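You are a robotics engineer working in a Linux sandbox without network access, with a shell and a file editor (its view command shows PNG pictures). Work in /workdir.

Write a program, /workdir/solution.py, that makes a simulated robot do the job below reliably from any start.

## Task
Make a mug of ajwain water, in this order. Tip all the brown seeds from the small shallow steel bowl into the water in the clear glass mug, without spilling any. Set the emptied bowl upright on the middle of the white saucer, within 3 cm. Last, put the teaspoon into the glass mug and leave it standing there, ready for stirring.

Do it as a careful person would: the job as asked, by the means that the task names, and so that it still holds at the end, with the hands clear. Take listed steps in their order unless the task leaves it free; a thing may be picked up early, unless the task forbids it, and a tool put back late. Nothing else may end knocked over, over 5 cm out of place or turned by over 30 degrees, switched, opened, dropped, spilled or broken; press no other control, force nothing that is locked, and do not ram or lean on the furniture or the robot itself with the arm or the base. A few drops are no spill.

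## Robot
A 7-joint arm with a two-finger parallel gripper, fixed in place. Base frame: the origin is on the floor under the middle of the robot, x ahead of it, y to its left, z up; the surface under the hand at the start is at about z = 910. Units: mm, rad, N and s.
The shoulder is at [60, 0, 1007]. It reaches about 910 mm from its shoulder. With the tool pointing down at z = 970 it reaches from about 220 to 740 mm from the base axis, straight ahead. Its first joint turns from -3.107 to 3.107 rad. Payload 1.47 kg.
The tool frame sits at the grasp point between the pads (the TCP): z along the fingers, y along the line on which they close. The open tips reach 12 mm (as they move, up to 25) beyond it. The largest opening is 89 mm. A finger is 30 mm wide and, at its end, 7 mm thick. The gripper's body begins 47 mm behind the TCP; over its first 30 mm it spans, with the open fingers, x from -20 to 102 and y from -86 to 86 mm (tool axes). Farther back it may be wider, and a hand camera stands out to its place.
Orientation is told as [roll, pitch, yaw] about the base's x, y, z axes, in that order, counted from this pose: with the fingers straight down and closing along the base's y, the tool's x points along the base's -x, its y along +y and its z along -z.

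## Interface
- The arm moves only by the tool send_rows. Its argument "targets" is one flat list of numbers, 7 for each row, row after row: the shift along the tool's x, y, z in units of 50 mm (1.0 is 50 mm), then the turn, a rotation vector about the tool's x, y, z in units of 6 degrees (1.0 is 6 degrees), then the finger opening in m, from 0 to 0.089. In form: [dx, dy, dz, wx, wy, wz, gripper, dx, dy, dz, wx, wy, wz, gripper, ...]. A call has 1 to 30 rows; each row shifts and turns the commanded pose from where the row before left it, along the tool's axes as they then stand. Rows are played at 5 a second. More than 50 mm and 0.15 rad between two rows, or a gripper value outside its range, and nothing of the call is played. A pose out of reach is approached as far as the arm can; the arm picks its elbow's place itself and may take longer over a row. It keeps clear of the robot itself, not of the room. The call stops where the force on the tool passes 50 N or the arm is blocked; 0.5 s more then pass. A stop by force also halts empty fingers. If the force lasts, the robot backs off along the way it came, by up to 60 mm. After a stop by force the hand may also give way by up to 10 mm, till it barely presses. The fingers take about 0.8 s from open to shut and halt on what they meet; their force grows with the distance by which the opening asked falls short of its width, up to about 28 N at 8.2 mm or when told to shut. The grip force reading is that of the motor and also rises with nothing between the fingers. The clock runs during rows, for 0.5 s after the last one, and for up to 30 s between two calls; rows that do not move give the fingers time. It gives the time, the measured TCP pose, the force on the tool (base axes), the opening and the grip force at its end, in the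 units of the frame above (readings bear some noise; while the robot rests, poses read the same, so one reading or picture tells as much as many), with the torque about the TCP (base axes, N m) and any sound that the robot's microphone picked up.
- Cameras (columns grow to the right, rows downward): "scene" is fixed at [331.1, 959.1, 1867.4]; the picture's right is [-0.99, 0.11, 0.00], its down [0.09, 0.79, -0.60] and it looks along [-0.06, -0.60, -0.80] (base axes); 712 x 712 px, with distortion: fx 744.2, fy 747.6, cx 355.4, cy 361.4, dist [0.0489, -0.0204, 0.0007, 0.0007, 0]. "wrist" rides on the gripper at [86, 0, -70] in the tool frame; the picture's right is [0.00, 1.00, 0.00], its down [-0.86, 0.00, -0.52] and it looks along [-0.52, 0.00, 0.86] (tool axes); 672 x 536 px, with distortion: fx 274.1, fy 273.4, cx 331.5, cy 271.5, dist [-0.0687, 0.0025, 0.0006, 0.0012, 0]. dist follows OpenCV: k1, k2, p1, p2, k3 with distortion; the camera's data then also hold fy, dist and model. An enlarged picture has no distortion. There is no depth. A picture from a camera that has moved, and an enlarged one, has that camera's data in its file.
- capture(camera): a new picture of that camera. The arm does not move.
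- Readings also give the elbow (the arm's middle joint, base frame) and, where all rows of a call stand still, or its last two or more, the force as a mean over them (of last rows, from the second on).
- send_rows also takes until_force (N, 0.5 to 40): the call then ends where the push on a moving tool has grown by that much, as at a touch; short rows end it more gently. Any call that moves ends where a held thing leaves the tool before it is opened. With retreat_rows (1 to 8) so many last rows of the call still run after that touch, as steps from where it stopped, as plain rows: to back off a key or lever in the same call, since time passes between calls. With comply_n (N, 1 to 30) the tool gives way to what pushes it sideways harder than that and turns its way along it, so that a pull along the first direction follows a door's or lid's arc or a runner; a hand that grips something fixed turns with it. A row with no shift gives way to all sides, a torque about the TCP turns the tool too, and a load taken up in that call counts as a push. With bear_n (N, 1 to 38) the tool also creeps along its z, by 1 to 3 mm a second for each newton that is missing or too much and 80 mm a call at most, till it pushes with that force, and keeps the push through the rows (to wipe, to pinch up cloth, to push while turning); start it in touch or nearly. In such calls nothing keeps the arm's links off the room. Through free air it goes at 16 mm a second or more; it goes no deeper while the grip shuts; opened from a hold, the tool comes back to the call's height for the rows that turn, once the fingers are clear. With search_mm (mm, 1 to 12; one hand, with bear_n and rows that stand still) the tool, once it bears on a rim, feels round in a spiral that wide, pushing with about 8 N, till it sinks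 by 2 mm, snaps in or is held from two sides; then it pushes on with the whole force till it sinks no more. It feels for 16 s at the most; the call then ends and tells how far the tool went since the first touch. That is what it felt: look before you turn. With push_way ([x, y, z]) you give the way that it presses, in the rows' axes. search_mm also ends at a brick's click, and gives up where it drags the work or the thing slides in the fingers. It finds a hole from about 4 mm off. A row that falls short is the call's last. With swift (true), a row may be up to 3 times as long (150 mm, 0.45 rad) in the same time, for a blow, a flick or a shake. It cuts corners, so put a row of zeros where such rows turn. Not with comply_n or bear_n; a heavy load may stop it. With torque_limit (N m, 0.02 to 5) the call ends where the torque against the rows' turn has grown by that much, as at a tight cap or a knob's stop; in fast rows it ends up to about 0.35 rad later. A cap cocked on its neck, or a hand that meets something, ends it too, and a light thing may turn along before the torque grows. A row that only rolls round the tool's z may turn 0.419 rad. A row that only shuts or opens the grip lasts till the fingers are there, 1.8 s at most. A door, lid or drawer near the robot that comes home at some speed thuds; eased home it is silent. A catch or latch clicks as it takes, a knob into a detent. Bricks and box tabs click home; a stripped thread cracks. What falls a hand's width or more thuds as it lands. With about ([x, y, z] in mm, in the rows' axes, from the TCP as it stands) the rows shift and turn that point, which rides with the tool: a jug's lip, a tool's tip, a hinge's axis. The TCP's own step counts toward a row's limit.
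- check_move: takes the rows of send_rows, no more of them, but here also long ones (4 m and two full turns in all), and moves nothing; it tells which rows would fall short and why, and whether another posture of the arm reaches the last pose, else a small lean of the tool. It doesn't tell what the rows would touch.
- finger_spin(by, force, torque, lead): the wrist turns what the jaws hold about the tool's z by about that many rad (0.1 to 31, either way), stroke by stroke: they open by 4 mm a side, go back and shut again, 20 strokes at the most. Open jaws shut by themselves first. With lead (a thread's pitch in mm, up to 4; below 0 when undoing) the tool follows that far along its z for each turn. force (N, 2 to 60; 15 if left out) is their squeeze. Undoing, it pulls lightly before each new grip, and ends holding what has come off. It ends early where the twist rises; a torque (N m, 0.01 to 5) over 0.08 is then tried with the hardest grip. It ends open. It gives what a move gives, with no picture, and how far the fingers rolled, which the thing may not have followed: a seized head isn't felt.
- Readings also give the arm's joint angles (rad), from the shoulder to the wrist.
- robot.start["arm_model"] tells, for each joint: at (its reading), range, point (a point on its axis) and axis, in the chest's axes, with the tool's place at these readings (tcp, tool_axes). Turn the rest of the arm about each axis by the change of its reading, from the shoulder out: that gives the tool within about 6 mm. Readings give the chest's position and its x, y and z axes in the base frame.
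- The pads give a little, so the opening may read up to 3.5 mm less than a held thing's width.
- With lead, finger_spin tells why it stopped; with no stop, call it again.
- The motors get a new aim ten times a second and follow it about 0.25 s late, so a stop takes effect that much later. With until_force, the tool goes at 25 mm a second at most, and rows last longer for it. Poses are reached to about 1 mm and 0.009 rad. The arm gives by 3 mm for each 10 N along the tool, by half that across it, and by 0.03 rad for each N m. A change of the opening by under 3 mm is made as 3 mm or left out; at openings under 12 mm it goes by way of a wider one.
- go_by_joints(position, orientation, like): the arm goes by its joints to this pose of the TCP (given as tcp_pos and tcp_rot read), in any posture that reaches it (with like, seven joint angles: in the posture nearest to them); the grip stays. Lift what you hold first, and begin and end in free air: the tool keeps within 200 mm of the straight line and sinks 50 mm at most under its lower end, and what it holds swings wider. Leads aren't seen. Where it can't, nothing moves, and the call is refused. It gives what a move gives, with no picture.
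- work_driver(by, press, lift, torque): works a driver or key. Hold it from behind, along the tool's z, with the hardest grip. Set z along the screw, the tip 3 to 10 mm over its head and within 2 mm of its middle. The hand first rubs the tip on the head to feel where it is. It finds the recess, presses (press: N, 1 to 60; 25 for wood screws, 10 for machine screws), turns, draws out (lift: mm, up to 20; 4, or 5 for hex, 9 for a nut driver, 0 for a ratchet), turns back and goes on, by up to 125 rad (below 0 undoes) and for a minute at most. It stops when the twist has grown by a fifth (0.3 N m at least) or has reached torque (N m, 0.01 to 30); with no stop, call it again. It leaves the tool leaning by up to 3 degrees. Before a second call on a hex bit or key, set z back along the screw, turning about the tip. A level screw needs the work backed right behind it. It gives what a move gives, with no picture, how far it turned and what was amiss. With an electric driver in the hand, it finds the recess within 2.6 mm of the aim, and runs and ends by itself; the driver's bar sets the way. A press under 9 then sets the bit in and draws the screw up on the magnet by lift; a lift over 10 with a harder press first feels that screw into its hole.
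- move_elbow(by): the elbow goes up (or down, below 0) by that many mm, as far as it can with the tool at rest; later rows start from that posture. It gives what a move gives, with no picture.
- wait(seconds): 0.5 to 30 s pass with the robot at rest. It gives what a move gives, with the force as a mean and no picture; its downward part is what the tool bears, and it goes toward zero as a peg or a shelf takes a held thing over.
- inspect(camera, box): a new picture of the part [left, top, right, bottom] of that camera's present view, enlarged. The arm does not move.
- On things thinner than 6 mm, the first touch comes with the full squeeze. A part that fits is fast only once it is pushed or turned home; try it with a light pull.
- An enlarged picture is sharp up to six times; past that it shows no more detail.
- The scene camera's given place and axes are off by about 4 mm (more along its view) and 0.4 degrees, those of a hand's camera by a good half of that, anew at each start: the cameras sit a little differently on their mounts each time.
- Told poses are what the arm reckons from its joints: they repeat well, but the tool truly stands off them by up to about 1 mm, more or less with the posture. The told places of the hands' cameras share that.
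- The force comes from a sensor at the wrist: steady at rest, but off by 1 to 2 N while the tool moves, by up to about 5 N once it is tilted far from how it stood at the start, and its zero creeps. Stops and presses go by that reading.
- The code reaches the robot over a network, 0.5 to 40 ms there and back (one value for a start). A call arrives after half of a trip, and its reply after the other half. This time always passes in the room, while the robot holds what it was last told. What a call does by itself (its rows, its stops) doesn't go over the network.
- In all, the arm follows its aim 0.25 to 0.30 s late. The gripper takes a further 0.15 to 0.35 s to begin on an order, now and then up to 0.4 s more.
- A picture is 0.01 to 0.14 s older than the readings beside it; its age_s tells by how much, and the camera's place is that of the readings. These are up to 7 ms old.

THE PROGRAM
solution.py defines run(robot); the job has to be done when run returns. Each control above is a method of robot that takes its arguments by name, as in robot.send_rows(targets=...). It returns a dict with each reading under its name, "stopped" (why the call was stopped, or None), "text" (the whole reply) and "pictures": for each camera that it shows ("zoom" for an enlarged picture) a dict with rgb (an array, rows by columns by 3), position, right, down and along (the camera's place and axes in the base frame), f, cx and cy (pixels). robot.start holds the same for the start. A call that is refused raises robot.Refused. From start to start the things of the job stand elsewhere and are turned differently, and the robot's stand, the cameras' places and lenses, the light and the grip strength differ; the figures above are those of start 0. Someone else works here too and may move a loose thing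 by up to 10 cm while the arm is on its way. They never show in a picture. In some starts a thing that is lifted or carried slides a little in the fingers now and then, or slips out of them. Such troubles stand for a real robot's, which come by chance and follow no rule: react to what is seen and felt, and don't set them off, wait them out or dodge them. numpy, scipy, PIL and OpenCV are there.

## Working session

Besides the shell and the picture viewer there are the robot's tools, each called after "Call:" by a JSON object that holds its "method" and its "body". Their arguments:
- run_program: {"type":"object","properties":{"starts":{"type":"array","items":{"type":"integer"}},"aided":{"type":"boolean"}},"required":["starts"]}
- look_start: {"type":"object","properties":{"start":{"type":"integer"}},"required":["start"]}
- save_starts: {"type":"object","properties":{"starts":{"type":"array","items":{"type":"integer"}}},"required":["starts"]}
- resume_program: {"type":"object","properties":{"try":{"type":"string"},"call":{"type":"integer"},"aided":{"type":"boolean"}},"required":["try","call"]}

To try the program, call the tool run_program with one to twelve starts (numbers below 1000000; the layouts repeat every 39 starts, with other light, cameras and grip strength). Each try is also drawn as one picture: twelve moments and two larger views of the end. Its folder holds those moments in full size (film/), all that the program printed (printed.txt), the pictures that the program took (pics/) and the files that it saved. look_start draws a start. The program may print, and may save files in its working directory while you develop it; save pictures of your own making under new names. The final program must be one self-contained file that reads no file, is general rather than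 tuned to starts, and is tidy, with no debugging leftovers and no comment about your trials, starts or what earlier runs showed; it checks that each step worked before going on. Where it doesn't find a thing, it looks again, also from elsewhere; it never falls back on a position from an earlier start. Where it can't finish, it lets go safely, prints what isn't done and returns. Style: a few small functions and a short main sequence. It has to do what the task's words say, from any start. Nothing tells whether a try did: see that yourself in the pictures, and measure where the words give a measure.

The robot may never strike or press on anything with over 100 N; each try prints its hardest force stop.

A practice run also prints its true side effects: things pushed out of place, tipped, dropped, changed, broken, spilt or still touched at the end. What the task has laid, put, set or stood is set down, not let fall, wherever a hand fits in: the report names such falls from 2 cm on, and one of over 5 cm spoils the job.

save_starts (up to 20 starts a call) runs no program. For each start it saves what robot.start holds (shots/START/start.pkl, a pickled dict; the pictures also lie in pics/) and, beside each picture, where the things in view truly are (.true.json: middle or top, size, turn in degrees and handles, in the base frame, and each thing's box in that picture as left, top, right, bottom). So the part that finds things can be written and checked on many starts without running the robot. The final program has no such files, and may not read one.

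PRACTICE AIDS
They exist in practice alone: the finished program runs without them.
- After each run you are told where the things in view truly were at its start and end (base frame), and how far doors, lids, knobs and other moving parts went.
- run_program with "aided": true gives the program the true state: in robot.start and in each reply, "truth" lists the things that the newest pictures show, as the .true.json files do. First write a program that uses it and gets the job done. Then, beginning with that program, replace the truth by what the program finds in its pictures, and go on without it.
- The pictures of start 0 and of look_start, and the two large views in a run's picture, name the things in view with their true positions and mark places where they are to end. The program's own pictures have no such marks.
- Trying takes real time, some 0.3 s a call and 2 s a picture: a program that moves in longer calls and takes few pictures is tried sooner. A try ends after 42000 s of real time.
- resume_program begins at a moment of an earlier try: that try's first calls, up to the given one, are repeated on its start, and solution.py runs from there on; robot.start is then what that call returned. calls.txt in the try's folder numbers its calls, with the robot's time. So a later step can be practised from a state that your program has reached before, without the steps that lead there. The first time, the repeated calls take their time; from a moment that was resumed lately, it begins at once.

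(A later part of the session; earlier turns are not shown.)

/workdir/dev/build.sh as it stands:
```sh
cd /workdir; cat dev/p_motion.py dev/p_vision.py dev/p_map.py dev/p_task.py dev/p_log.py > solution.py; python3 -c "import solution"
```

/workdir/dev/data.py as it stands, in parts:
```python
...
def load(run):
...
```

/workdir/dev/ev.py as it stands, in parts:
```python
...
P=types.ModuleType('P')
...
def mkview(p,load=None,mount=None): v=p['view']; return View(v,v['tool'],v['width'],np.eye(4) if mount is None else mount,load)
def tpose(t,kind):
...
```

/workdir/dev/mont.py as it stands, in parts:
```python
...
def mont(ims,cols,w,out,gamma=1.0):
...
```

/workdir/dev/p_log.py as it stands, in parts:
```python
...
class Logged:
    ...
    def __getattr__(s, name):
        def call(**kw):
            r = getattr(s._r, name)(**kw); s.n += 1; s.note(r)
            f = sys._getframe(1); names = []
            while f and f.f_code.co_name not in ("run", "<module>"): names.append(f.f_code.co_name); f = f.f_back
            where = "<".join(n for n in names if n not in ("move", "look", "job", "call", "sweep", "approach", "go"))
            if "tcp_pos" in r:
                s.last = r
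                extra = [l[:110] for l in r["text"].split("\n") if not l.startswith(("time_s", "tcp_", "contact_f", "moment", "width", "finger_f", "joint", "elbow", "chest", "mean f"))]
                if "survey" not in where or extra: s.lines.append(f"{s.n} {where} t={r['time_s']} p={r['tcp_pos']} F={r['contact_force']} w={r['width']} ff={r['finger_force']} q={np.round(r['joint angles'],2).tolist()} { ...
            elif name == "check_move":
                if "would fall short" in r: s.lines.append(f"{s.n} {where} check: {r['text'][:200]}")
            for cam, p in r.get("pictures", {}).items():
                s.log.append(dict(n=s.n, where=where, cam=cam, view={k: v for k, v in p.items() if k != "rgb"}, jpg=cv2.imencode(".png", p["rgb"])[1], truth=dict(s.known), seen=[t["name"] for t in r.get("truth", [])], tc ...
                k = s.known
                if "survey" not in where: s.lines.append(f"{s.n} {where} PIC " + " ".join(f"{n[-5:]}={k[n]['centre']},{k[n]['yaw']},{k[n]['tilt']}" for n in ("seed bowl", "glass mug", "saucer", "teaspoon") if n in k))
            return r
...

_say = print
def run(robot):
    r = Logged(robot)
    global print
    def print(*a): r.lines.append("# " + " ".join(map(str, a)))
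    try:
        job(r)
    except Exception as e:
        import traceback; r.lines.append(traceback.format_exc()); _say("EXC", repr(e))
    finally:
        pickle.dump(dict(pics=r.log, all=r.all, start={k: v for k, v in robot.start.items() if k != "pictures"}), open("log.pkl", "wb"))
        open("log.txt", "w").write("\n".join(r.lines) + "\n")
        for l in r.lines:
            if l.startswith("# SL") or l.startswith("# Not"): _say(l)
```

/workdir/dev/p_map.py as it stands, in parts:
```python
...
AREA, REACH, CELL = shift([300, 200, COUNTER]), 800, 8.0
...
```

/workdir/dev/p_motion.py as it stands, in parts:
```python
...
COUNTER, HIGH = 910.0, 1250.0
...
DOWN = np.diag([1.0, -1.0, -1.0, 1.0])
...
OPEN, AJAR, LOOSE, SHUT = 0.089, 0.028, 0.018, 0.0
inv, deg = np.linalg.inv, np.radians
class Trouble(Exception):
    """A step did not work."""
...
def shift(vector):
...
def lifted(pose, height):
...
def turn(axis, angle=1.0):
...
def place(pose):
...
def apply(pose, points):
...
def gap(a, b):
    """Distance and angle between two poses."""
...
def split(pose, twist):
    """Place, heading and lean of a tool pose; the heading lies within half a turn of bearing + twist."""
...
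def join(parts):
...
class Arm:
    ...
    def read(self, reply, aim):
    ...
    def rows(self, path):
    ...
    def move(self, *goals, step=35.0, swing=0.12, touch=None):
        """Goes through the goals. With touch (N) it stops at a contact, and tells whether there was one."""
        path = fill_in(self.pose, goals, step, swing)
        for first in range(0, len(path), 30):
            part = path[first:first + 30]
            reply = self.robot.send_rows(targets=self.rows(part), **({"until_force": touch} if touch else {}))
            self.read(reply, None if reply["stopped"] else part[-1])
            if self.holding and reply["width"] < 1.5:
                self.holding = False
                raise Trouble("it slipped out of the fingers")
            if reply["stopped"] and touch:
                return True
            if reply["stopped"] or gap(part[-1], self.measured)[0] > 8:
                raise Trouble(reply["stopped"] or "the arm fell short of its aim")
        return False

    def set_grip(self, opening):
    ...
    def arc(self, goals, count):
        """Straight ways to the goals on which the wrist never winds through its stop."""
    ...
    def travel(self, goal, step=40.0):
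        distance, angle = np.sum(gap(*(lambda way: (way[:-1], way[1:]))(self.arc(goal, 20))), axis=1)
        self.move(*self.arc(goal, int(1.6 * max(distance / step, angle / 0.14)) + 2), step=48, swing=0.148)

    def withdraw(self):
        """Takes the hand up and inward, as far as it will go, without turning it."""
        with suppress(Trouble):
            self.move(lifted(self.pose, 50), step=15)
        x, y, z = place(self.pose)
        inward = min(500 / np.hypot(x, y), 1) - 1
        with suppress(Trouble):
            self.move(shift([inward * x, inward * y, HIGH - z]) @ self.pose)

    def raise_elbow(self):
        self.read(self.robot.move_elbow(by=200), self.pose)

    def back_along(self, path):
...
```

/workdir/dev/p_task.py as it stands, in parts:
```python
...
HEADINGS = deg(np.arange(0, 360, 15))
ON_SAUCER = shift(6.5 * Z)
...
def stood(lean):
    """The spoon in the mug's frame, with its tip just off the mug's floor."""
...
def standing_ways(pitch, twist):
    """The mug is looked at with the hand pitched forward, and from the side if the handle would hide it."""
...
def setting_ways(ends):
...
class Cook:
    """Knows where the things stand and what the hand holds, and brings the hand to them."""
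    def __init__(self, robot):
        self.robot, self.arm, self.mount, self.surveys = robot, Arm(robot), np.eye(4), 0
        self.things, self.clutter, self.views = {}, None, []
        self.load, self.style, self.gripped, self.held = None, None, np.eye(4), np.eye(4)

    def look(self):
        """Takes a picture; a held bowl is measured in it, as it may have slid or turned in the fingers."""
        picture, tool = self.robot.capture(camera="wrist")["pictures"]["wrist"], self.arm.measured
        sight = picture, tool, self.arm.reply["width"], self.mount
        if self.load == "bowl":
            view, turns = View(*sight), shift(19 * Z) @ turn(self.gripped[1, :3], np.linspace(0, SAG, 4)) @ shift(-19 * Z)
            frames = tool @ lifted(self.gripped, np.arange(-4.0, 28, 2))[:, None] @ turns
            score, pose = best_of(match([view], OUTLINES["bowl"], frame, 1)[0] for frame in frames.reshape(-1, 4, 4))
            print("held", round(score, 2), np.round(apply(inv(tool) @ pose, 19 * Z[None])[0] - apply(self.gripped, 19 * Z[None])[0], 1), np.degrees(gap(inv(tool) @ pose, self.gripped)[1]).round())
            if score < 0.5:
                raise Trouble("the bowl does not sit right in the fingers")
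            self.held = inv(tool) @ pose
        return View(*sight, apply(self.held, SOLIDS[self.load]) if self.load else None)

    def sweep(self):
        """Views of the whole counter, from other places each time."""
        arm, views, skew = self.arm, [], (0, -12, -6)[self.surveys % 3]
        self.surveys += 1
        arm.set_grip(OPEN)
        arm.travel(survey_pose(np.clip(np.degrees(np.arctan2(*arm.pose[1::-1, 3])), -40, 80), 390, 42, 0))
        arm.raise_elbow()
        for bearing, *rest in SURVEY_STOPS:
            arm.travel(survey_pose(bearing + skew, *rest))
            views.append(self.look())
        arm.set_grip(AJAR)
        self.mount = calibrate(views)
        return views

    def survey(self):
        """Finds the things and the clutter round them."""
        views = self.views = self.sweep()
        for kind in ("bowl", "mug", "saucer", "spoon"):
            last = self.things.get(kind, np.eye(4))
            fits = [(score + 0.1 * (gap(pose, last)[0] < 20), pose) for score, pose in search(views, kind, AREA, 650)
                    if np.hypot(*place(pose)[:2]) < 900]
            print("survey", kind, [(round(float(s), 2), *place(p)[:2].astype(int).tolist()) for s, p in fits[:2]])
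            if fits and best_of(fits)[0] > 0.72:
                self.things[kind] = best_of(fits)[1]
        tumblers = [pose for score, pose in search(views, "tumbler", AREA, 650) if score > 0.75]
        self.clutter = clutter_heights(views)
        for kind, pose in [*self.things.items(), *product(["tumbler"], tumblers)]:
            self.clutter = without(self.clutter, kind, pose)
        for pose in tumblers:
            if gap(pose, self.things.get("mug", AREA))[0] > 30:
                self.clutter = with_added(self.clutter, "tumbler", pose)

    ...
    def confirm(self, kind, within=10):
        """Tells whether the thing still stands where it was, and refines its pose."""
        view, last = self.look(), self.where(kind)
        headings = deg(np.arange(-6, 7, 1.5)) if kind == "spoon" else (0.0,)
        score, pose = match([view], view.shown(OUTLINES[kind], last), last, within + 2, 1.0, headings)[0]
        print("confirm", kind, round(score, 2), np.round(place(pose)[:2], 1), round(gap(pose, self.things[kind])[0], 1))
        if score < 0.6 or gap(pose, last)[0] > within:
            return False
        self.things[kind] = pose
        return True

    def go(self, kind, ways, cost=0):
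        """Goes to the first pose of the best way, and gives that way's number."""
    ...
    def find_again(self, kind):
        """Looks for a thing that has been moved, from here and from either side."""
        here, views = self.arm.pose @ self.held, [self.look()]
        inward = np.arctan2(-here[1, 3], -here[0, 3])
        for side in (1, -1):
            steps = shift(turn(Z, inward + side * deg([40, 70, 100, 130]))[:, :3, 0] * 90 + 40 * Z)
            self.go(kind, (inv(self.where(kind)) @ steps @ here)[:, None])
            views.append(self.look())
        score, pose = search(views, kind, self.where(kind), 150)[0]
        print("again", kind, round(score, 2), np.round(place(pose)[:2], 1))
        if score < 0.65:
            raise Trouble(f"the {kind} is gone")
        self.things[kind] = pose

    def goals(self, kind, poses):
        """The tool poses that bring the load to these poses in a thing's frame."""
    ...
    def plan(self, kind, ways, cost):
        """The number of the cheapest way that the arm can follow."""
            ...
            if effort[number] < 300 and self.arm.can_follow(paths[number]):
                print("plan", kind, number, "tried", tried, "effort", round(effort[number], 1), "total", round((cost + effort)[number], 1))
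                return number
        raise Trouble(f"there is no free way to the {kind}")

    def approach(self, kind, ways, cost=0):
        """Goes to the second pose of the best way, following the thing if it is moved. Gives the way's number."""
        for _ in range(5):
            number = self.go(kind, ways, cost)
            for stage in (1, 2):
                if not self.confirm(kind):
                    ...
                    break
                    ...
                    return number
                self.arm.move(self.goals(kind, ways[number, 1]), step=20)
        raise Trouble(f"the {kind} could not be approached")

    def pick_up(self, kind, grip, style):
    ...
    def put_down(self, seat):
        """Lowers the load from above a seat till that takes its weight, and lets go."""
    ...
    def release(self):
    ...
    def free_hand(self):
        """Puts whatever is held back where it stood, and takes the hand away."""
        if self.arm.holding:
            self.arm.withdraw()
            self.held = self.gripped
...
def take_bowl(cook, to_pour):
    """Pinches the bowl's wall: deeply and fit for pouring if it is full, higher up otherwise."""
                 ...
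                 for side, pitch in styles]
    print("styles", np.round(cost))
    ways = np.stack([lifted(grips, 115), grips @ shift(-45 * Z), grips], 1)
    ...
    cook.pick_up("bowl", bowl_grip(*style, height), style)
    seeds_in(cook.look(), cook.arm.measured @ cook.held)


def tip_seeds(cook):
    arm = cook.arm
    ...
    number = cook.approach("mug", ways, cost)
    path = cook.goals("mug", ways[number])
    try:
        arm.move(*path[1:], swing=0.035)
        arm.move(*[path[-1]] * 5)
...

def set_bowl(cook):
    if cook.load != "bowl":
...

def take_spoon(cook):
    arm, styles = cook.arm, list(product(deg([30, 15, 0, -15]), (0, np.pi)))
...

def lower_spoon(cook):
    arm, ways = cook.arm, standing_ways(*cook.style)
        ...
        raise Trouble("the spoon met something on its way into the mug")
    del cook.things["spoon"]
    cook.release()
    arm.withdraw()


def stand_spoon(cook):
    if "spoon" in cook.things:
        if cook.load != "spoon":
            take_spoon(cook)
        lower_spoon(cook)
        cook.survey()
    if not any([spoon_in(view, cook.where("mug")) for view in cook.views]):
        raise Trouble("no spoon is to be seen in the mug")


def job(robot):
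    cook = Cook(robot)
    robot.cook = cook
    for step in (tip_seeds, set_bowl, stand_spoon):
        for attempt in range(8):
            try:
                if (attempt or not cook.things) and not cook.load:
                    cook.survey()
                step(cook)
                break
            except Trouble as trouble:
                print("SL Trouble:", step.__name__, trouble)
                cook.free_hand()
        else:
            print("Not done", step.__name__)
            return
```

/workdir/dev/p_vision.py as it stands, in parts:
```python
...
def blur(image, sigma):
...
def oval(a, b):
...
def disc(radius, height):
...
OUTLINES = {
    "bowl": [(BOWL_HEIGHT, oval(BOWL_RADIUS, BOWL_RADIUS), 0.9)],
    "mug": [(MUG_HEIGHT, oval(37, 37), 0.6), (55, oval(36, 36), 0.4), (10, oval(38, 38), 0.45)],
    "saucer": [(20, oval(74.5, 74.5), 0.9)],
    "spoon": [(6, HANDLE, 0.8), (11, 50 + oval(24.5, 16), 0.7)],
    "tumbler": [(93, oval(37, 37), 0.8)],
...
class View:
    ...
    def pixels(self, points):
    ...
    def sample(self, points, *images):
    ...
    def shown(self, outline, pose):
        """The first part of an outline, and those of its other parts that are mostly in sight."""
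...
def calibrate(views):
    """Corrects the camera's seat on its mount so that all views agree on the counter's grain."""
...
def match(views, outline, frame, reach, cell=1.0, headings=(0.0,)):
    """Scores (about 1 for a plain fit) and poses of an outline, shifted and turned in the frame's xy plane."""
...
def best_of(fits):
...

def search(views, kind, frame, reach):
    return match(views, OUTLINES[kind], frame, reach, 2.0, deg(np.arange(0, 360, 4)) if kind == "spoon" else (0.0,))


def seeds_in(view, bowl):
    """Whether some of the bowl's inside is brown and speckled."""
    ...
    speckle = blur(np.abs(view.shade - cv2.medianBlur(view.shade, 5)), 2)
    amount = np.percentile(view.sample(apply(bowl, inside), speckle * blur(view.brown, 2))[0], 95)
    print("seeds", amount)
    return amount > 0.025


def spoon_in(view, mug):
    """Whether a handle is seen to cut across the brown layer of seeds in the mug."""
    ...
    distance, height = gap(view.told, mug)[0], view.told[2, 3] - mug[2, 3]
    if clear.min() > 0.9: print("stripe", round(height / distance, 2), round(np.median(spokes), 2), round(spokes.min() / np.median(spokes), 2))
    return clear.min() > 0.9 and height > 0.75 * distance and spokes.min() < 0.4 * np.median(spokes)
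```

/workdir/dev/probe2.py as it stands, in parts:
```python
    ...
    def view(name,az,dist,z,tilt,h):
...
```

View /tmp/m.png

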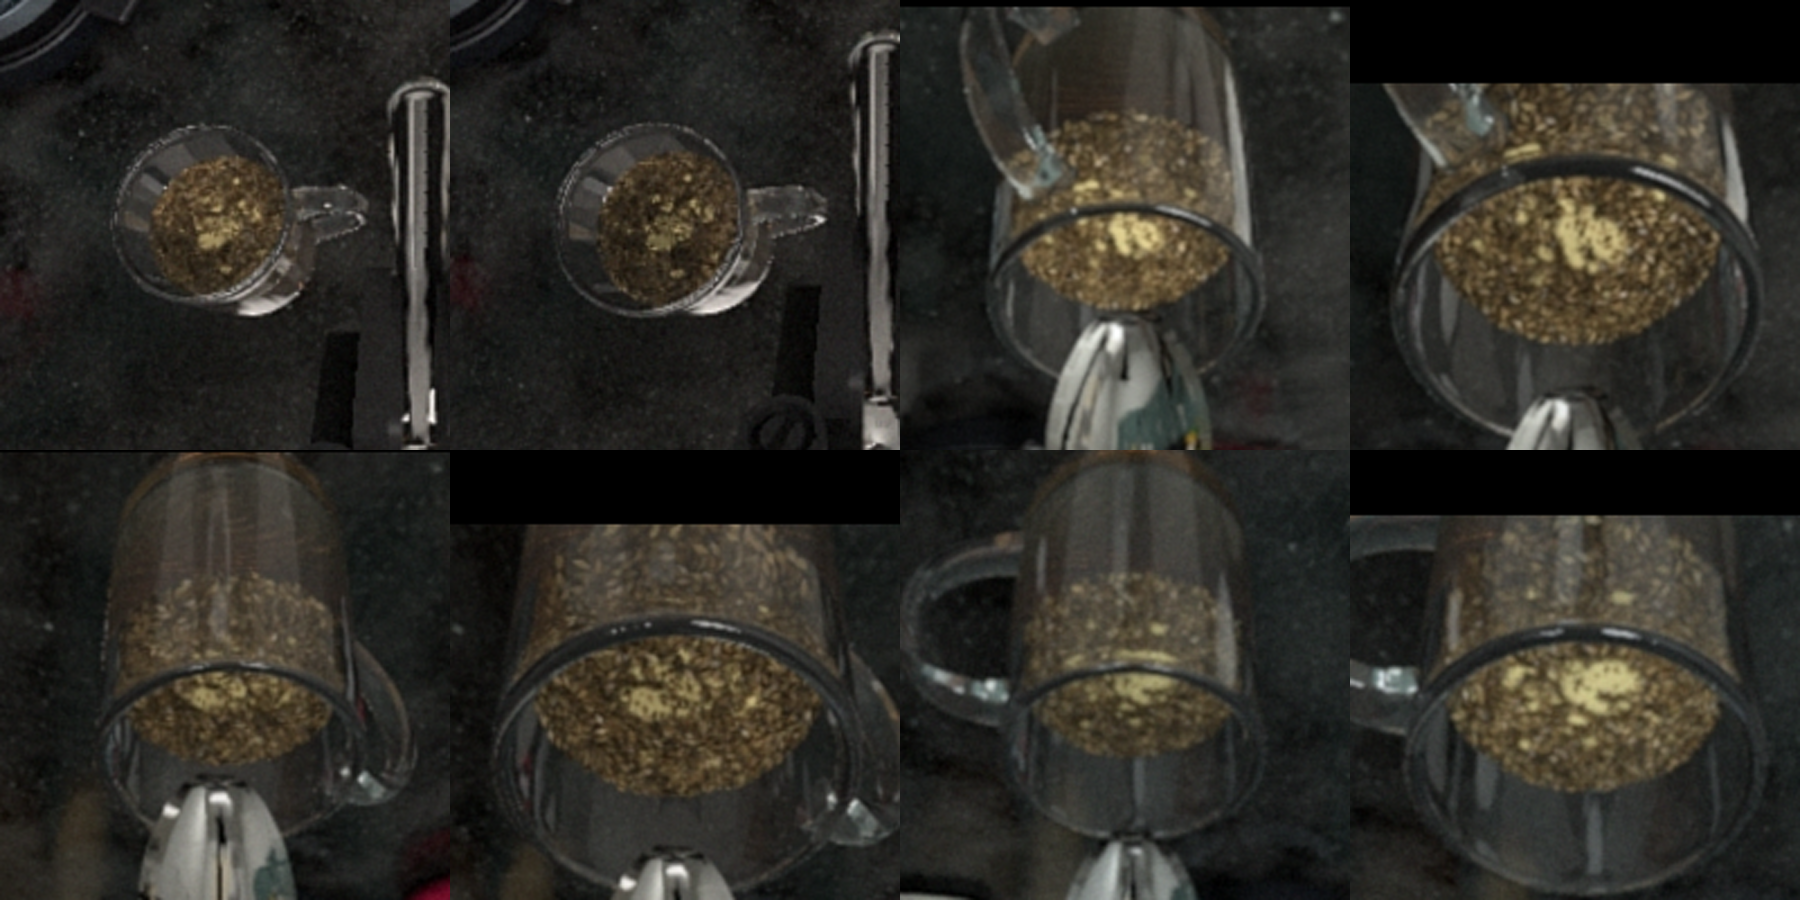

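```bash
cd /workdir; cat > /tmp/a.py <<'EOF'
PARTS=('p_motion.py','p_vision.py','p_map.py','p_task.py')
exec(open('/workdir/dev/ev.py').read())
import glob,os,copy
runs=sorted(os.path.basename(x) for x in glob.glob('/workdir/runs/01[56]_start*'))
M=OUTLINES['mug']
for run in runs:
    d=load(run)
    sv=[p for p in d['pics'] if 'survey' in p['where']]
    if len(sv)<28: continue
    mug=tpose([p for p in d['pics'] if 'glass mug' in p['truth']][-1]['truth'],'mug')
    for k in range(1,min(len(sv)//14,3)):
        views=[mkview(p) for p in sv[14*k:14*k+14]]
        calibrate(views)
        out=f'{run} {k} '
        for name,ol,br in (('3',M,0),('2',M[:2],0),('2b',[M[0],(57,oval(35,35),0.5)],1)):
            vs=views
            if br:
                vs=[copy.copy(v) for v in views]
                for v in vs: v.shade=v.shade+blur(v.brown,1.0)*1.0
            fits=[(s,q) for s,q in match(vs,ol,AREA,650,2.0) if np.hypot(*place(q)[:2])<900]
            t=[s for s,q in fits if gap(q,mug)[0]<10]; f=[s for s,q in fits if gap(q,mug)[0]>=10]
            out+=f"| {name}: {max(t+[0]):.2f}/{max(f+[0]):.2f} "
        print(out,flush=True)
EOF
python3 /tmp/a.py
```

```text
015_start39 1 | 3: 1.04/0.46 | 2: 1.12/0.68 | 2b: 1.16/0.64 
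015_start39 2 | 3: 0.93/0.48 | 2: 1.00/0.78 | 2b: 1.05/0.69 
015_start43 1 | 3: 0.84/0.60 | 2: 1.06/0.75 | 2b: 1.10/0.70 
015_start43 2 | 3: 0.92/0.63 | 2: 1.09/0.79 | 2b: 1.14/0.69 
015_start44 1 | 3: 0.69/0.66 | 2: 0.88/0.73 | 2b: 0.95/0.72 
015_start45 1 | 3: 0.97/0.76 | 2: 1.01/0.74 | 2b: 1.08/0.71 
015_start46 1 | 3: 0.83/0.61 | 2: 1.08/0.72 | 2b: 1.12/0.71 
015_start48 1 | 3: 0.74/0.49 | 2: 1.12/0.59 | 2b: 1.18/0.54 
015_start48 2 | 3: 0.71/0.69 | 2: 0.83/0.76 | 2b: 0.92/0.74 
015_start49 1 | 3: 0.92/0.69 | 2: 1.08/0.76 | 2b: 1.11/0.72 
016_start48 1 | 3: 0.74/0.58 | 2: 1.16/0.76 | 2b: 1.18/0.74 
016_start48 2 | 3: 0.71/0.67 | 2: 0.88/0.75 | 2b: 0.95/0.74 
016_start50 1 | 3: 0.82/0.69 | 2: 1.01/0.77 | 2b: 1.10/0.73 
016_start50 2 | 3: 0.85/0.64 | 2: 1.03/0.65 | 2b: 1.12/0.62 
016_start51 1 | 3: 0.57/0.58 | 2: 0.69/0.58 | 2b: 0.80/0.55 
016_start52 1 | 3: 0.76/0.82 | 2: 0.79/0.83 | 2b: 0.89/0.78 
016_start53 1 | 3: 0.76/0.59 | 2: 0.91/0.61 | 2b: 0.99/0.58 
016_start54 1 | 3: 1.12/0.72 | 2: 1.17/0.74 | 2b: 1.17/0.68 
016_start55 1 | 3: 0.60/0.65 | 2: 0.74/0.72 | 2b: 0.80/0.69 
016_start56 1 | 3: 0.64/0.77 | 2: 0.73/0.81 | 2b: 0.83/0.76 
016_start57 1 | 3: 0.83/0.61 | 2: 0.85/0.62 | 2b: 0.81/0.58 
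016_start58 1 | 3: 0.72/0.57 | 2: 0.91/0.82 | 2b: 0.99/0.72 
```

```bash
cd /workdir; cat > /tmp/a.py <<'EOF'
PARTS=('p_motion.py','p_vision.py','p_map.py','p_task.py')
exec(open('/workdir/dev/ev.py').read())
import glob,os
ims=[]; store=[]
runs=sorted(os.path.basename(x) for x in glob.glob('/workdir/runs/01[456]_start*'))
for run in runs:
    d=load(run)
    for i,p in enumerate(d['pics']):
        if p['load']=='bowl' and i+1<len(d['pics']):
            held=d['pics'][i+1]['held'] if d['pics'][i+1]['load']=='bowl' else None
            if held is None: continue
            if p['where'] in('take_bowl<tip_seeds','tip_seeds') or p['where'].startswith('confirm'):
                store.append((run,p['n'],p['where'],{k:v for k,v in p.items() if k in('view','mount')},held))
print(len(store), set(s[2] for s in store))
pickle.dump(store,open('/tmp/seeds.pkl','wb'))
for run,n,where,p,held in store:
    if run[:3]=='016' and where in('take_bowl<tip_seeds','tip_seeds'):
        v=mkview(p,None,p['mount']); B=v.tool@held
        c=v.pixels(apply(B,np.array([[0,0,15.]])))[0].astype(int)
        im=p['view']['rgb'][...,::-1].copy()
        pad=cv2.copyMakeBorder(im,200,200,200,200,0)
        cr=cv2.resize(pad[c[1]+200-120:c[1]+200+120,c[0]+200-120:c[0]+200+120],(360,360),interpolation=cv2.INTER_CUBIC)
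        cv2.putText(cr,f"{run[9:]} {n}",(5,20),0,0.7,(0,255,255),2)
        ims.append(cr)
mont(ims,5,360,'/tmp/m.png')
EOF
python3 /tmp/a.py
```

```text
134 {'tip_seeds', 'take_bowl<tip_seeds', 'confirm<set_bowl', 'confirm<tip_seeds', 'confirm<approach<set_bowl', 'confirm<approach<tip_seeds'}
```

View /tmp/m.png

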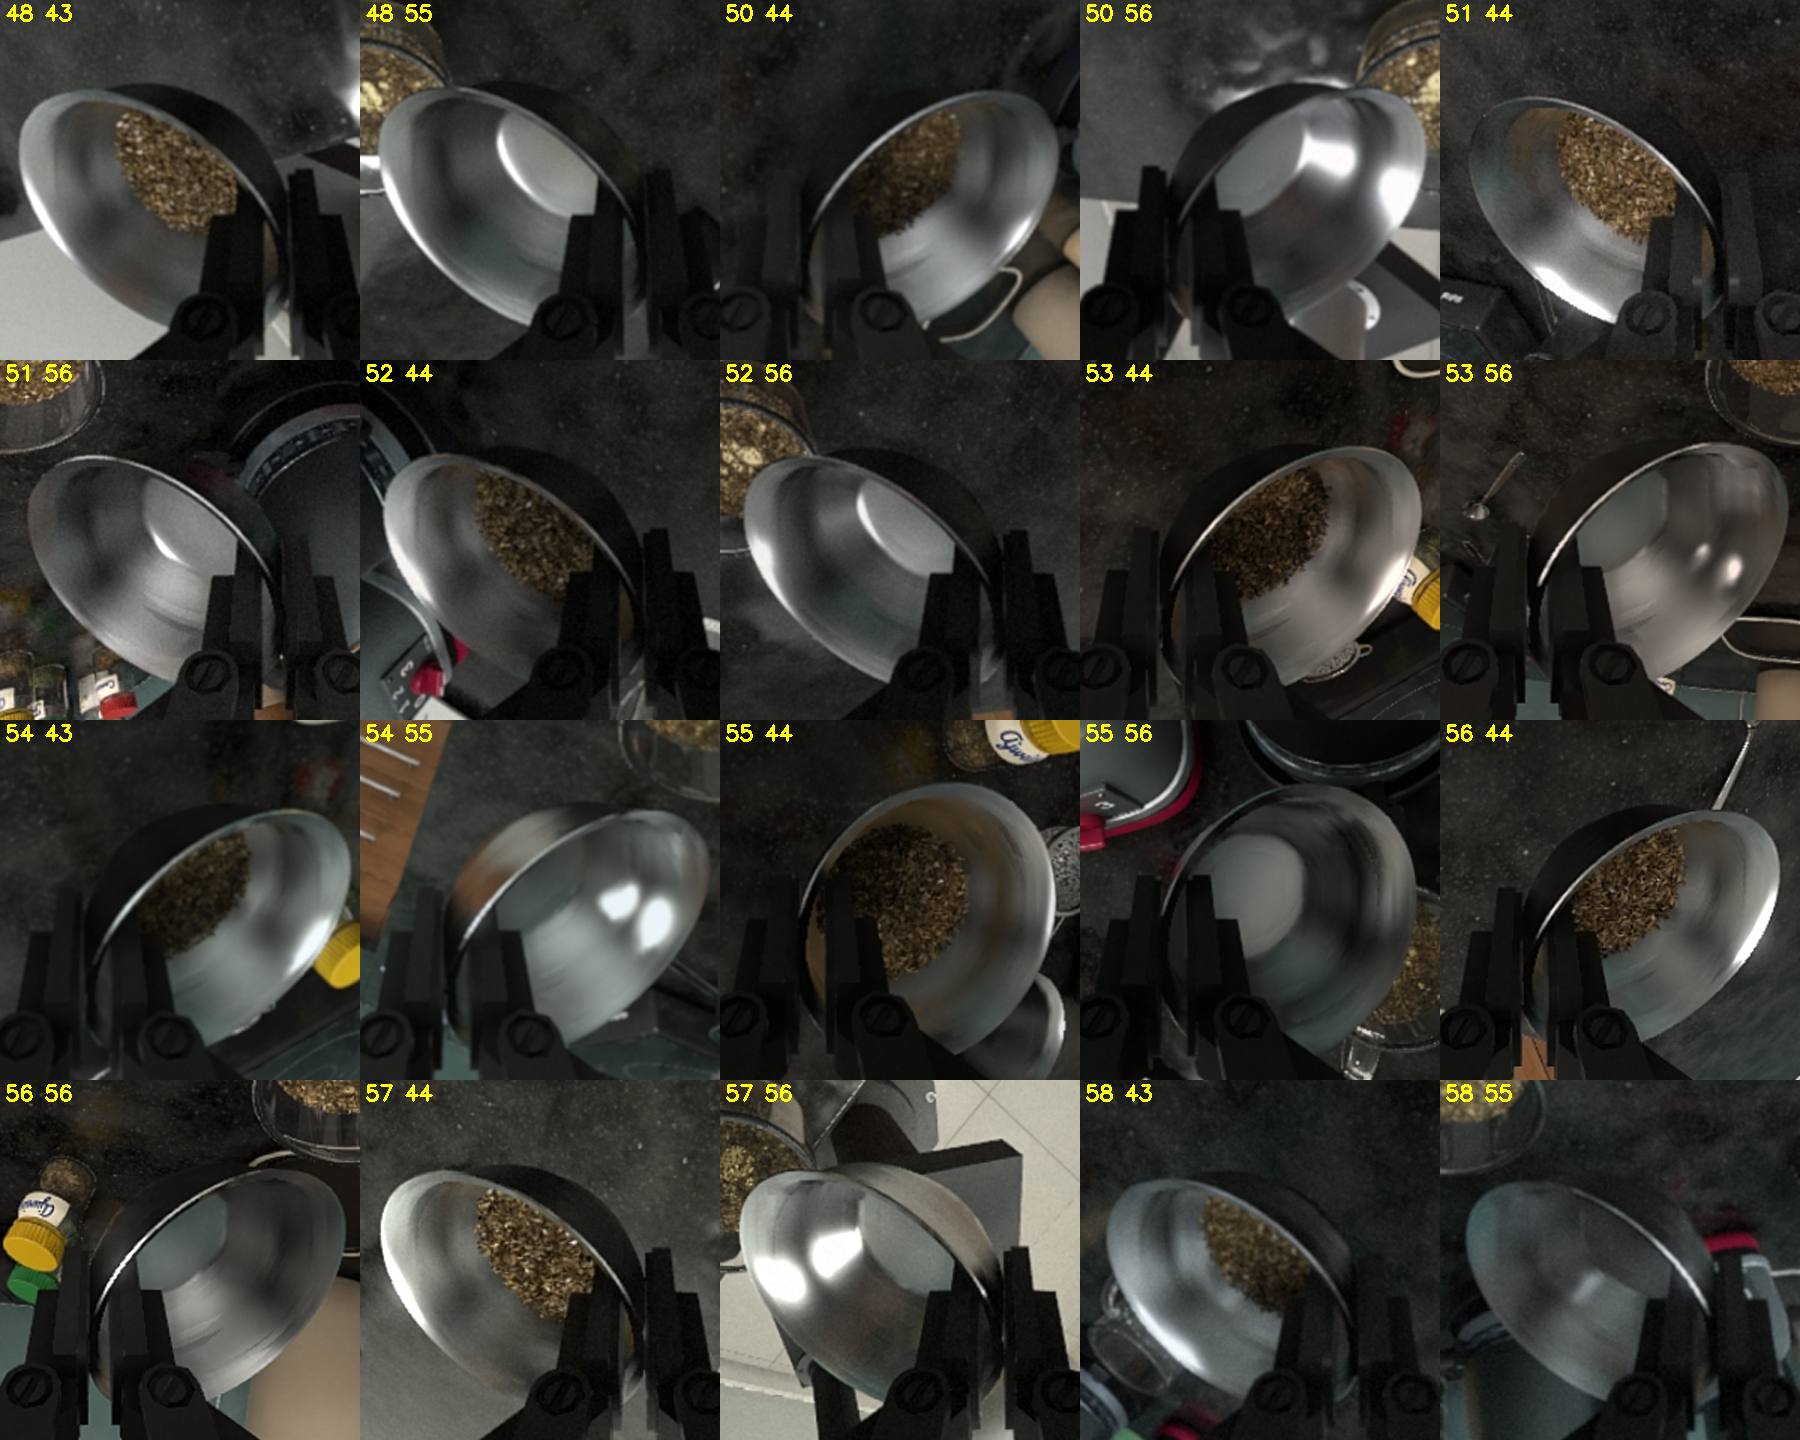

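```bash
cd /workdir; cat > /tmp/a.py <<'EOF'
PARTS=('p_motion.py','p_vision.py','p_map.py','p_task.py')
exec(open('/workdir/dev/ev.py').read())
store=pickle.load(open('/tmp/seeds.pkl','rb'))
R=[];lab=[];nm=[]
for run,n,where,p,held in store:
    full = where!='tip_seeds' and 'set_bowl' not in where
    v=mkview(p,None,p['mount']); B=v.tool@held
    inside = apply(B,np.stack([disc(radius, np.interp(radius, [25, 40], [4, 32])) for radius in range(4, 34, 2)]))
    rim=apply(B,np.stack([disc(r,np.interp(r,[25,40],[4,32])) for r in (34,36,38,40)]))
    sp=np.abs(v.shade - cv2.medianBlur(v.shade, 5))
    speckle=blur(sp,2); br=blur(v.brown,2)
    cast=np.median(v.sample(rim,br)[0]); cast2=np.median(v.brown)
    op=lambda im,k: cv2.morphologyEx(im,cv2.MORPH_OPEN,np.ones((k,k)))
    S=lambda im,q: np.percentile(v.sample(inside,im)[0],q)
    R.append([S(speckle*br,95),S(speckle*(br-cast),95),S(speckle*(br-cast2),95),S(op(speckle*(br-cast),9),95),S(br-cast,90),S(br-cast,80),S(op(br-cast,9),95),S(np.sqrt(speckle)*(br-cast),90)]); lab.append(full); nm.append((run,n,where))
R=np.array(R);lab=np.array(lab)
np.set_printoptions(precision=3)
for k in range(R.shape[1]):
    print(k,'empty',np.sort(R[~lab,k])[-4:],'full',np.sort(R[lab,k])[:4], nm[np.argmax(np.where(~lab,R[:,k],-9))], nm[np.argmin(np.where(lab,R[:,k],9))])
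EOF
python3 /tmp/a.py
```

```text
0 empty [0.095 0.107 0.116 0.125] full [0.002 0.002 0.004 0.036] ('014_start55', 43, 'tip_seeds') ('014_start55', 110, 'confirm<approach<tip_seeds')
1 empty [0.078 0.101 0.112 0.122] full [0.001 0.001 0.003 0.035] ('014_start42', 42, 'tip_seeds') ('014_start55', 110, 'confirm<approach<tip_seeds')
2 empty [0.077 0.109 0.109 0.119] full [0.    0.001 0.001 0.032] ('014_start42', 42, 'tip_seeds') ('014_start55', 110, 'confirm<approach<tip_seeds')
3 empty [0.06  0.073 0.081 0.093] full [0.001 0.001 0.002 0.024] ('014_start42', 42, 'tip_seeds') ('014_start55', 110, 'confirm<approach<tip_seeds')
4 empty [0.512 0.529 0.536 0.607] full [0.011 0.029 0.131 0.326] ('014_start39', 42, 'tip_seeds') ('014_start55', 110, 'confirm<approach<tip_seeds')
5 empty [0.48  0.504 0.508 0.577] full [-0.003  0.012  0.113  0.28 ] ('014_start39', 42, 'tip_seeds') ('014_start55', 110, 'confirm<approach<tip_seeds')
6 empty [0.49  0.499 0.518 0.576] full [0.02  0.036 0.135 0.307] ('014_start39', 42, 'tip_seeds') ('014_start55', 110, 'confirm<approach<tip_seeds')
7 empty [0.19  0.212 0.239 0.244] full [0.002 0.003 0.011 0.109] ('014_start39', 42, 'tip_seeds') ('014_start55', 110, 'confirm<approach<tip_seeds')
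```

```bash
cd /workdir; sed -i "s/^    full = where.*/    if run[:3]=='014': continue\n    full = 'set_bowl' not in where and (where!='tip_seeds' or n<48)/" /tmp/a.py; python3 /tmp/a.py
```

```text
0 empty [0.011 0.011 0.014 0.023] full [0.036 0.038 0.041 0.041] ('016_start53', 56, 'tip_seeds') ('016_start54', 46, 'confirm<tip_seeds')
1 empty [0.005 0.006 0.01  0.012] full [0.035 0.04  0.041 0.042] ('016_start51', 56, 'tip_seeds') ('016_start54', 46, 'confirm<tip_seeds')
2 empty [0.004 0.005 0.006 0.011] full [0.032 0.04  0.04  0.04 ] ('016_start51', 56, 'tip_seeds') ('016_start54', 46, 'confirm<tip_seeds')
3 empty [0.004 0.005 0.008 0.009] full [0.024 0.03  0.031 0.032] ('016_start51', 56, 'tip_seeds') ('016_start54', 46, 'confirm<tip_seeds')
4 empty [0.122 0.136 0.204 0.323] full [0.327 0.344 0.354 0.364] ('016_start54', 55, 'tip_seeds') ('016_start57', 47, 'confirm<tip_seeds')
5 empty [0.075 0.098 0.109 0.16 ] full [0.299 0.317 0.325 0.342] ('016_start55', 59, 'confirm<set_bowl') ('016_start57', 47, 'confirm<tip_seeds')
6 empty [0.135 0.142 0.22  0.431] full [0.307 0.315 0.318 0.341] ('016_start54', 55, 'tip_seeds') ('016_start57', 47, 'confirm<tip_seeds')
7 empty [0.018 0.02  0.022 0.036] full [0.109 0.119 0.12  0.121] ('016_start54', 55, 'tip_seeds') ('016_start54', 46, 'confirm<tip_seeds')
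```

```bash
cd /workdir; mkdir -p dev/bak016 && cp dev/p_*.py dev/bak016/ && python3 - <<'EOF'
import re
def sub(f,a,b):
    s=open(f).read(); assert s.count(a)==1,(f,a,s.count(a)); open(f,'w').write(s.replace(a,b))
m='dev/p_motion.py'
sub(m,'''            reply = self.robot.send_rows(targets=self.rows(part), **({"until_force": touch} if touch else {}))
''','''            try:
                reply = self.robot.send_rows(targets=self.rows(part), **({"until_force": touch} if touch else {}))
            except self.robot.Refused as refusal:
                raise Trouble(str(refusal)) from None
''')
sub(m,'''        distance, angle = np.sum(gap(*(lambda way: (way[:-1], way[1:]))(self.arc(goal, 20))), axis=1)
''','''        way = self.arc(goal, 20)
        distance, angle = np.sum(gap(way[:-1], way[1:]), axis=1)
''')
sub(m,'''        x, y, z = place(self.pose)
        inward = min(500 / np.hypot(x, y), 1) - 1
        with suppress(Trouble):
            self.move(shift([inward * x, inward * y, HIGH - z]) @ self.pose)

    def raise_elbow(self):
        self.read(self.robot.move_elbow(by=200), self.pose)
''','''        x, y, _ = place(self.pose @ shift(-125 * Z))
        inward = min(440 / np.hypot(x, y), 1) - 1
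        with suppress(Trouble):
            self.move(shift([inward * x, inward * y, HIGH - self.pose[2, 3]]) @ self.pose)

    def straighten(self):
        """Points the raised hand straight down, near the robot."""
        x, y, _, heading = split(self.pose, 0.0)[:4]
        inward = 380 / np.hypot(x, y)
        with suppress(Trouble):
            self.move(shift([inward * x, inward * y, HIGH]) @ turn(Z, heading) @ DOWN)

    def raise_elbow(self):
        with suppress(self.robot.Refused):
            self.read(self.robot.move_elbow(by=200), self.pose)
''')
v='dev/p_vision.py'
sub(v,'''def search(views, kind, frame, reach):
    return match(views, OUTLINES[kind], frame, reach, 2.0, deg(np.arange(0, 360, 4)) if kind == "spoon" else (0.0,))


''','')
sub(v,'''    amount = np.percentile(view.sample(apply(bowl, inside), speckle * blur(view.brown, 2))[0], 95)
    print("seeds", amount)
    return amount > 0.025
''','''    seedy = np.sqrt(speckle) * (blur(view.brown, 2) - np.median(view.brown))
    print("seeds", np.percentile(view.sample(apply(bowl, inside), seedy)[0], 90))  #D
    return np.percentile(view.sample(apply(bowl, inside), seedy)[0], 90) > 0.07
''')
sub(v,'''round(spokes.min() / np.median(spokes), 2))
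''','''round(spokes.min() / np.median(spokes), 2))  #D
''')
sub(v,'height > 0.75 * distance','height > 0.72 * distance')
t='dev/p_task.py'
sub(t,'''        self.things, self.clutter, self.views = {}, None, []
''','''        self.outlines, self.things, self.clutter, self.views = dict(OUTLINES), {}, None, []
''')
sub(t,'''[1]).round())
            if score < 0.5:''','''[1]).round())  #D
            if score < 0.45:''')
sub(t,'''        arm.set_grip(OPEN)
        arm.travel(''','''        arm.set_grip(OPEN)
        arm.straighten()
        arm.travel(''')
sub(t,'''    def survey(self):
        """Finds the things and the clutter round them."""
        views = self.views = self.sweep()
        for kind in ("bowl", "mug", "saucer", "spoon"):
            last = self.things.get(kind, np.eye(4))
            fits = [(score + 0.1 * (gap(pose, last)[0] < 20), pose) for score, pose in search(views, kind, AREA, 650)
                    if np.hypot(*place(pose)[:2]) < 900]
            print("survey", kind, [(round(float(s), 2), *place(p)[:2].astype(int).tolist()) for s, p in fits[:2]])
            if fits and best_of(fits)[0] > 0.72:
                self.things[kind] = best_of(fits)[1]
        tumblers = [pose for score, pose in search(views, "tumbler", AREA, 650) if score > 0.75]
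''','''    def search(self, views, kind, frame, reach):
        """Scores and poses of the best fits within the arm's reach; the mug is favoured where it last stood."""
        headings = deg(np.arange(0, 360, 4)) if kind == "spoon" else (0.0,)
        fits = match(views, self.outlines[kind], frame, reach, 2.0, headings)
        if kind == "mug" and kind in self.things:
            fits = [(score + 0.2 * (gap(pose, self.things[kind])[0] < 15), pose) for score, pose in fits]
        return [(score * (np.hypot(*place(pose)[:2]) < 900), pose) for score, pose in fits]

    def survey(self):
        """Finds the things and the clutter round them."""
        views = self.views = self.sweep()
        for kind in ("bowl", "mug", "saucer", "spoon"):
            score, pose = best_of(self.search(views, kind, AREA, 650))
            print("survey", kind, sorted([(round(float(s), 2), *place(p)[:2].astype(int).tolist()) for s, p in self.search(views, kind, AREA, 650)])[::-1][:2])  #D
            if score > 0.72:
                self.things[kind] = pose
        tumblers = [pose for score, pose in self.search(views, "tumbler", AREA, 650) if score > 0.75]
''')
sub(t,'view.shown(OUTLINES[kind], last)','view.shown(self.outlines[kind], last)')
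sub(t,'''self.things[kind])[0], 1))
''','''self.things[kind])[0], 1))  #D
''')
sub(t,'''        score, pose = search(views, kind, self.where(kind), 150)[0]
        print("again", kind, round(score, 2), np.round(place(pose)[:2], 1))
''','''        score, pose = best_of(self.search(views, kind, self.where(kind), 150))
        print("again", kind, round(score, 2), np.round(place(pose)[:2], 1))  #D
''')
sub(t,'''round((cost + effort)[number], 1))
''','''round((cost + effort)[number], 1))  #D
''')
sub(t,'''        for _ in range(5):
            number = self.go(kind, ways, cost)
''','''        for failures in range(5):
            number = self.go(kind, ways, cost)
''')
sub(t,'''                self.arm.move(self.goals(kind, ways[number, 1]), step=20)
''','''                self.arm.move(self.goals(kind, ways[number, 1]), step=20)
            cost = cost + 10 * failures * (gap(ways[number, 0], ways[:, 0])[1] < 0.6)
''')
s=open(t).read().replace('print("styles", np.round(cost))','print("styles", np.round(cost))  #D'); open(t,'w').write(s)
sub(t,'''    seeds_in(cook.look(), cook.arm.measured @ cook.held)
''','''    cook.look()
''')
sub(t,'''    path = cook.goals("mug", ways[number])
''','''    path = cook.goals("mug", ways[number])
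    cook.outlines["mug"] = OUTLINES["mug"][:2]  # floating seeds hide the mug's floor
''')
s=open(t).read()
a=s.index('def set_bowl(cook):'); b=s.index('def take_spoon')
s=s[:a]+'''def bowl_is_set(cook):
    return gap(cook.where("bowl"), cook.where("saucer") @ ON_SAUCER)[0] < 20


def set_bowl(cook):
    if cook.load != "bowl":
        if bowl_is_set(cook):
            return
        take_bowl(cook, to_pour=False)
    ways = setting_ways(ON_SAUCER @ turn(Z, HEADINGS))
    number = cook.approach("saucer", ways)
    cook.put_down(cook.where("saucer") @ ways[number, -1])
    cook.arm.move(lifted(cook.arm.pose, 60))
    if not (cook.confirm("bowl", 25) and cook.confirm("saucer", 25) and bowl_is_set(cook)):
        raise Trouble("the bowl is not to be seen on the saucer's middle")


'''+s[b:]
a=s.index('def lower_spoon(cook):')
s=s[:a]+'''def stand_spoon(cook):
    if cook.load != "spoon":
        take_spoon(cook)
    arm, ways = cook.arm, standing_ways(*cook.style)
    number = cook.approach("mug", ways)
    over, end = cook.goals("mug", ways[number, 2:])
    arm.move(over, step=15)
    if arm.move(end, step=4, touch=2.5) and gap(arm.pose, end)[0] > 12:
        arm.move(over, step=15)
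        raise Trouble("the spoon met something on its way into the mug")
    del cook.things["spoon"]
    cook.free_hand(put_back=False)


def check_spoon(cook):
    if not any([spoon_in(view, cook.where("mug")) for view in cook.views]):
        stand_spoon(cook)
        raise Trouble("the spoon was not in the mug")


def achieve(cook, step):
    """Tries a step till it works; after a failure the hand is freed and the counter is surveyed anew."""
    for _ in range(8):
        try:
            if not (cook.views or cook.load):
                cook.survey()
            step(cook)
            return True
        except Trouble as trouble:
            print(f"Trouble in {step.__name__}: {trouble}.")
            cook.free_hand()
    return False


STEPS = {"tip the seeds into the mug": tip_seeds, "set the bowl on the saucer": set_bowl,
         "stand the spoon in the mug": stand_spoon, "see that the spoon stands there": check_spoon}


def run(robot):
    cook, left = Cook(robot), list(STEPS)
    robot.cook = cook  #D
    while left and achieve(cook, STEPS[left[0]]):
        left.pop(0)
    print(f"Not done: {'; '.join(left)}." if left else "The ajwain water is ready for stirring.")
'''
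open(t,'w').write(s)
sub(t,'''    del cook.things["spoon"]
    cook.free_hand(put_back=False)
''','''    cook.release()
    arm.withdraw()
    del cook.things["spoon"]
    cook.views = []
''')
sub(t,'''        """Puts whatever is held back where it stood, and takes the hand away."""
''','''        """Puts whatever is held back where it stood, and takes the hand away."""
        self.views = []
''')
l='dev/p_log.py'
sub(l,'''_say = print
''','''_say, job = print, run
''')
sub(l,'''if l.startswith("# SL") or l.startswith("# Not"): _say(l)''','''if l.startswith(("# Trouble", "# Not", "# again")): _say(l)''')
sub(l,'''while f and f.f_code.co_name not in ("run", "<module>")''','''while f and f.f_code.co_name not in ("run", "<module>", "achieve")''')
EOF
cat dev/build.sh; sh dev/build.sh; python3 -c "import solution"; sed -n '/def release/,/def take_bowl/p' solution.py
```

```text
cd /workdir; cat dev/p_motion.py dev/p_vision.py dev/p_map.py dev/p_task.py dev/p_log.py > solution.py; python3 -c "import solution"
    def release(self):
        self.arm.set_grip(LOOSE)
        self.load, self.held = None, np.eye(4)
        self.arm.move(self.arm.pose @ shift(-45 * Z), step=12)
        self.arm.grip = AJAR

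    def free_hand(self):
        """Puts whatever is held back where it stood, and takes the hand away."""
        self.views = []
        if self.arm.holding:
            self.arm.withdraw()
            self.held = self.gripped
            with suppress(Trouble):
                self.go(self.load, setting_ways(np.eye(4)[None]))
                self.put_down(self.where(self.load))
        if not self.arm.holding:
            with suppress(Trouble):
                self.release()
        self.arm.withdraw()


# ---------------------------------------------------------------- the job

def take_bowl(cook, to_pour):
```

```bash
cd /workdir; python3 - <<'EOF'
def sub(f,a,b):
    s=open(f).read(); assert s.count(a)==1,(f,a,s.count(a)); open(f,'w').write(s.replace(a,b))
t='dev/p_task.py'
sub(t,'''        self.arm.set_grip(LOOSE)
        self.load, self.held = None, np.eye(4)
        self.arm.move(self.arm.pose @ shift(-45 * Z), step=12)
''','''        self.load, self.held = None, np.eye(4)
        with suppress(Trouble):
            self.arm.set_grip(LOOSE)
            self.arm.move(self.arm.pose @ shift(-45 * Z), step=12)
''')
sub(t,'''            with suppress(Trouble):
                self.release()
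''','''            self.release()
''')
EOF
sh dev/build.sh
cat > /tmp/a.py <<'EOF'
PARTS=('p_motion.py','p_vision.py','p_map.py','p_task.py')
exec(open('/workdir/dev/ev.py').read())
store=pickle.load(open('/tmp/seeds.pkl','rb'))
out=[]
P.print=lambda *a: out.append(a[1])
lab=[]
for run,n,where,p,held in store:
    if run[:3]=='014': continue
    lab.append('set_bowl' not in where and (where!='tip_seeds' or n<48))
    v=mkview(p,None,p['mount']); seeds_in(v,v.tool@held)
out=np.array(out);lab=np.array(lab); np.set_printoptions(precision=3)
print(np.sort(out[~lab])[-4:],np.sort(out[lab])[:4])
EOF
python3 /tmp/a.py
```

```text
[0.014 0.016 0.018 0.031] [0.099 0.112 0.116 0.121]
```

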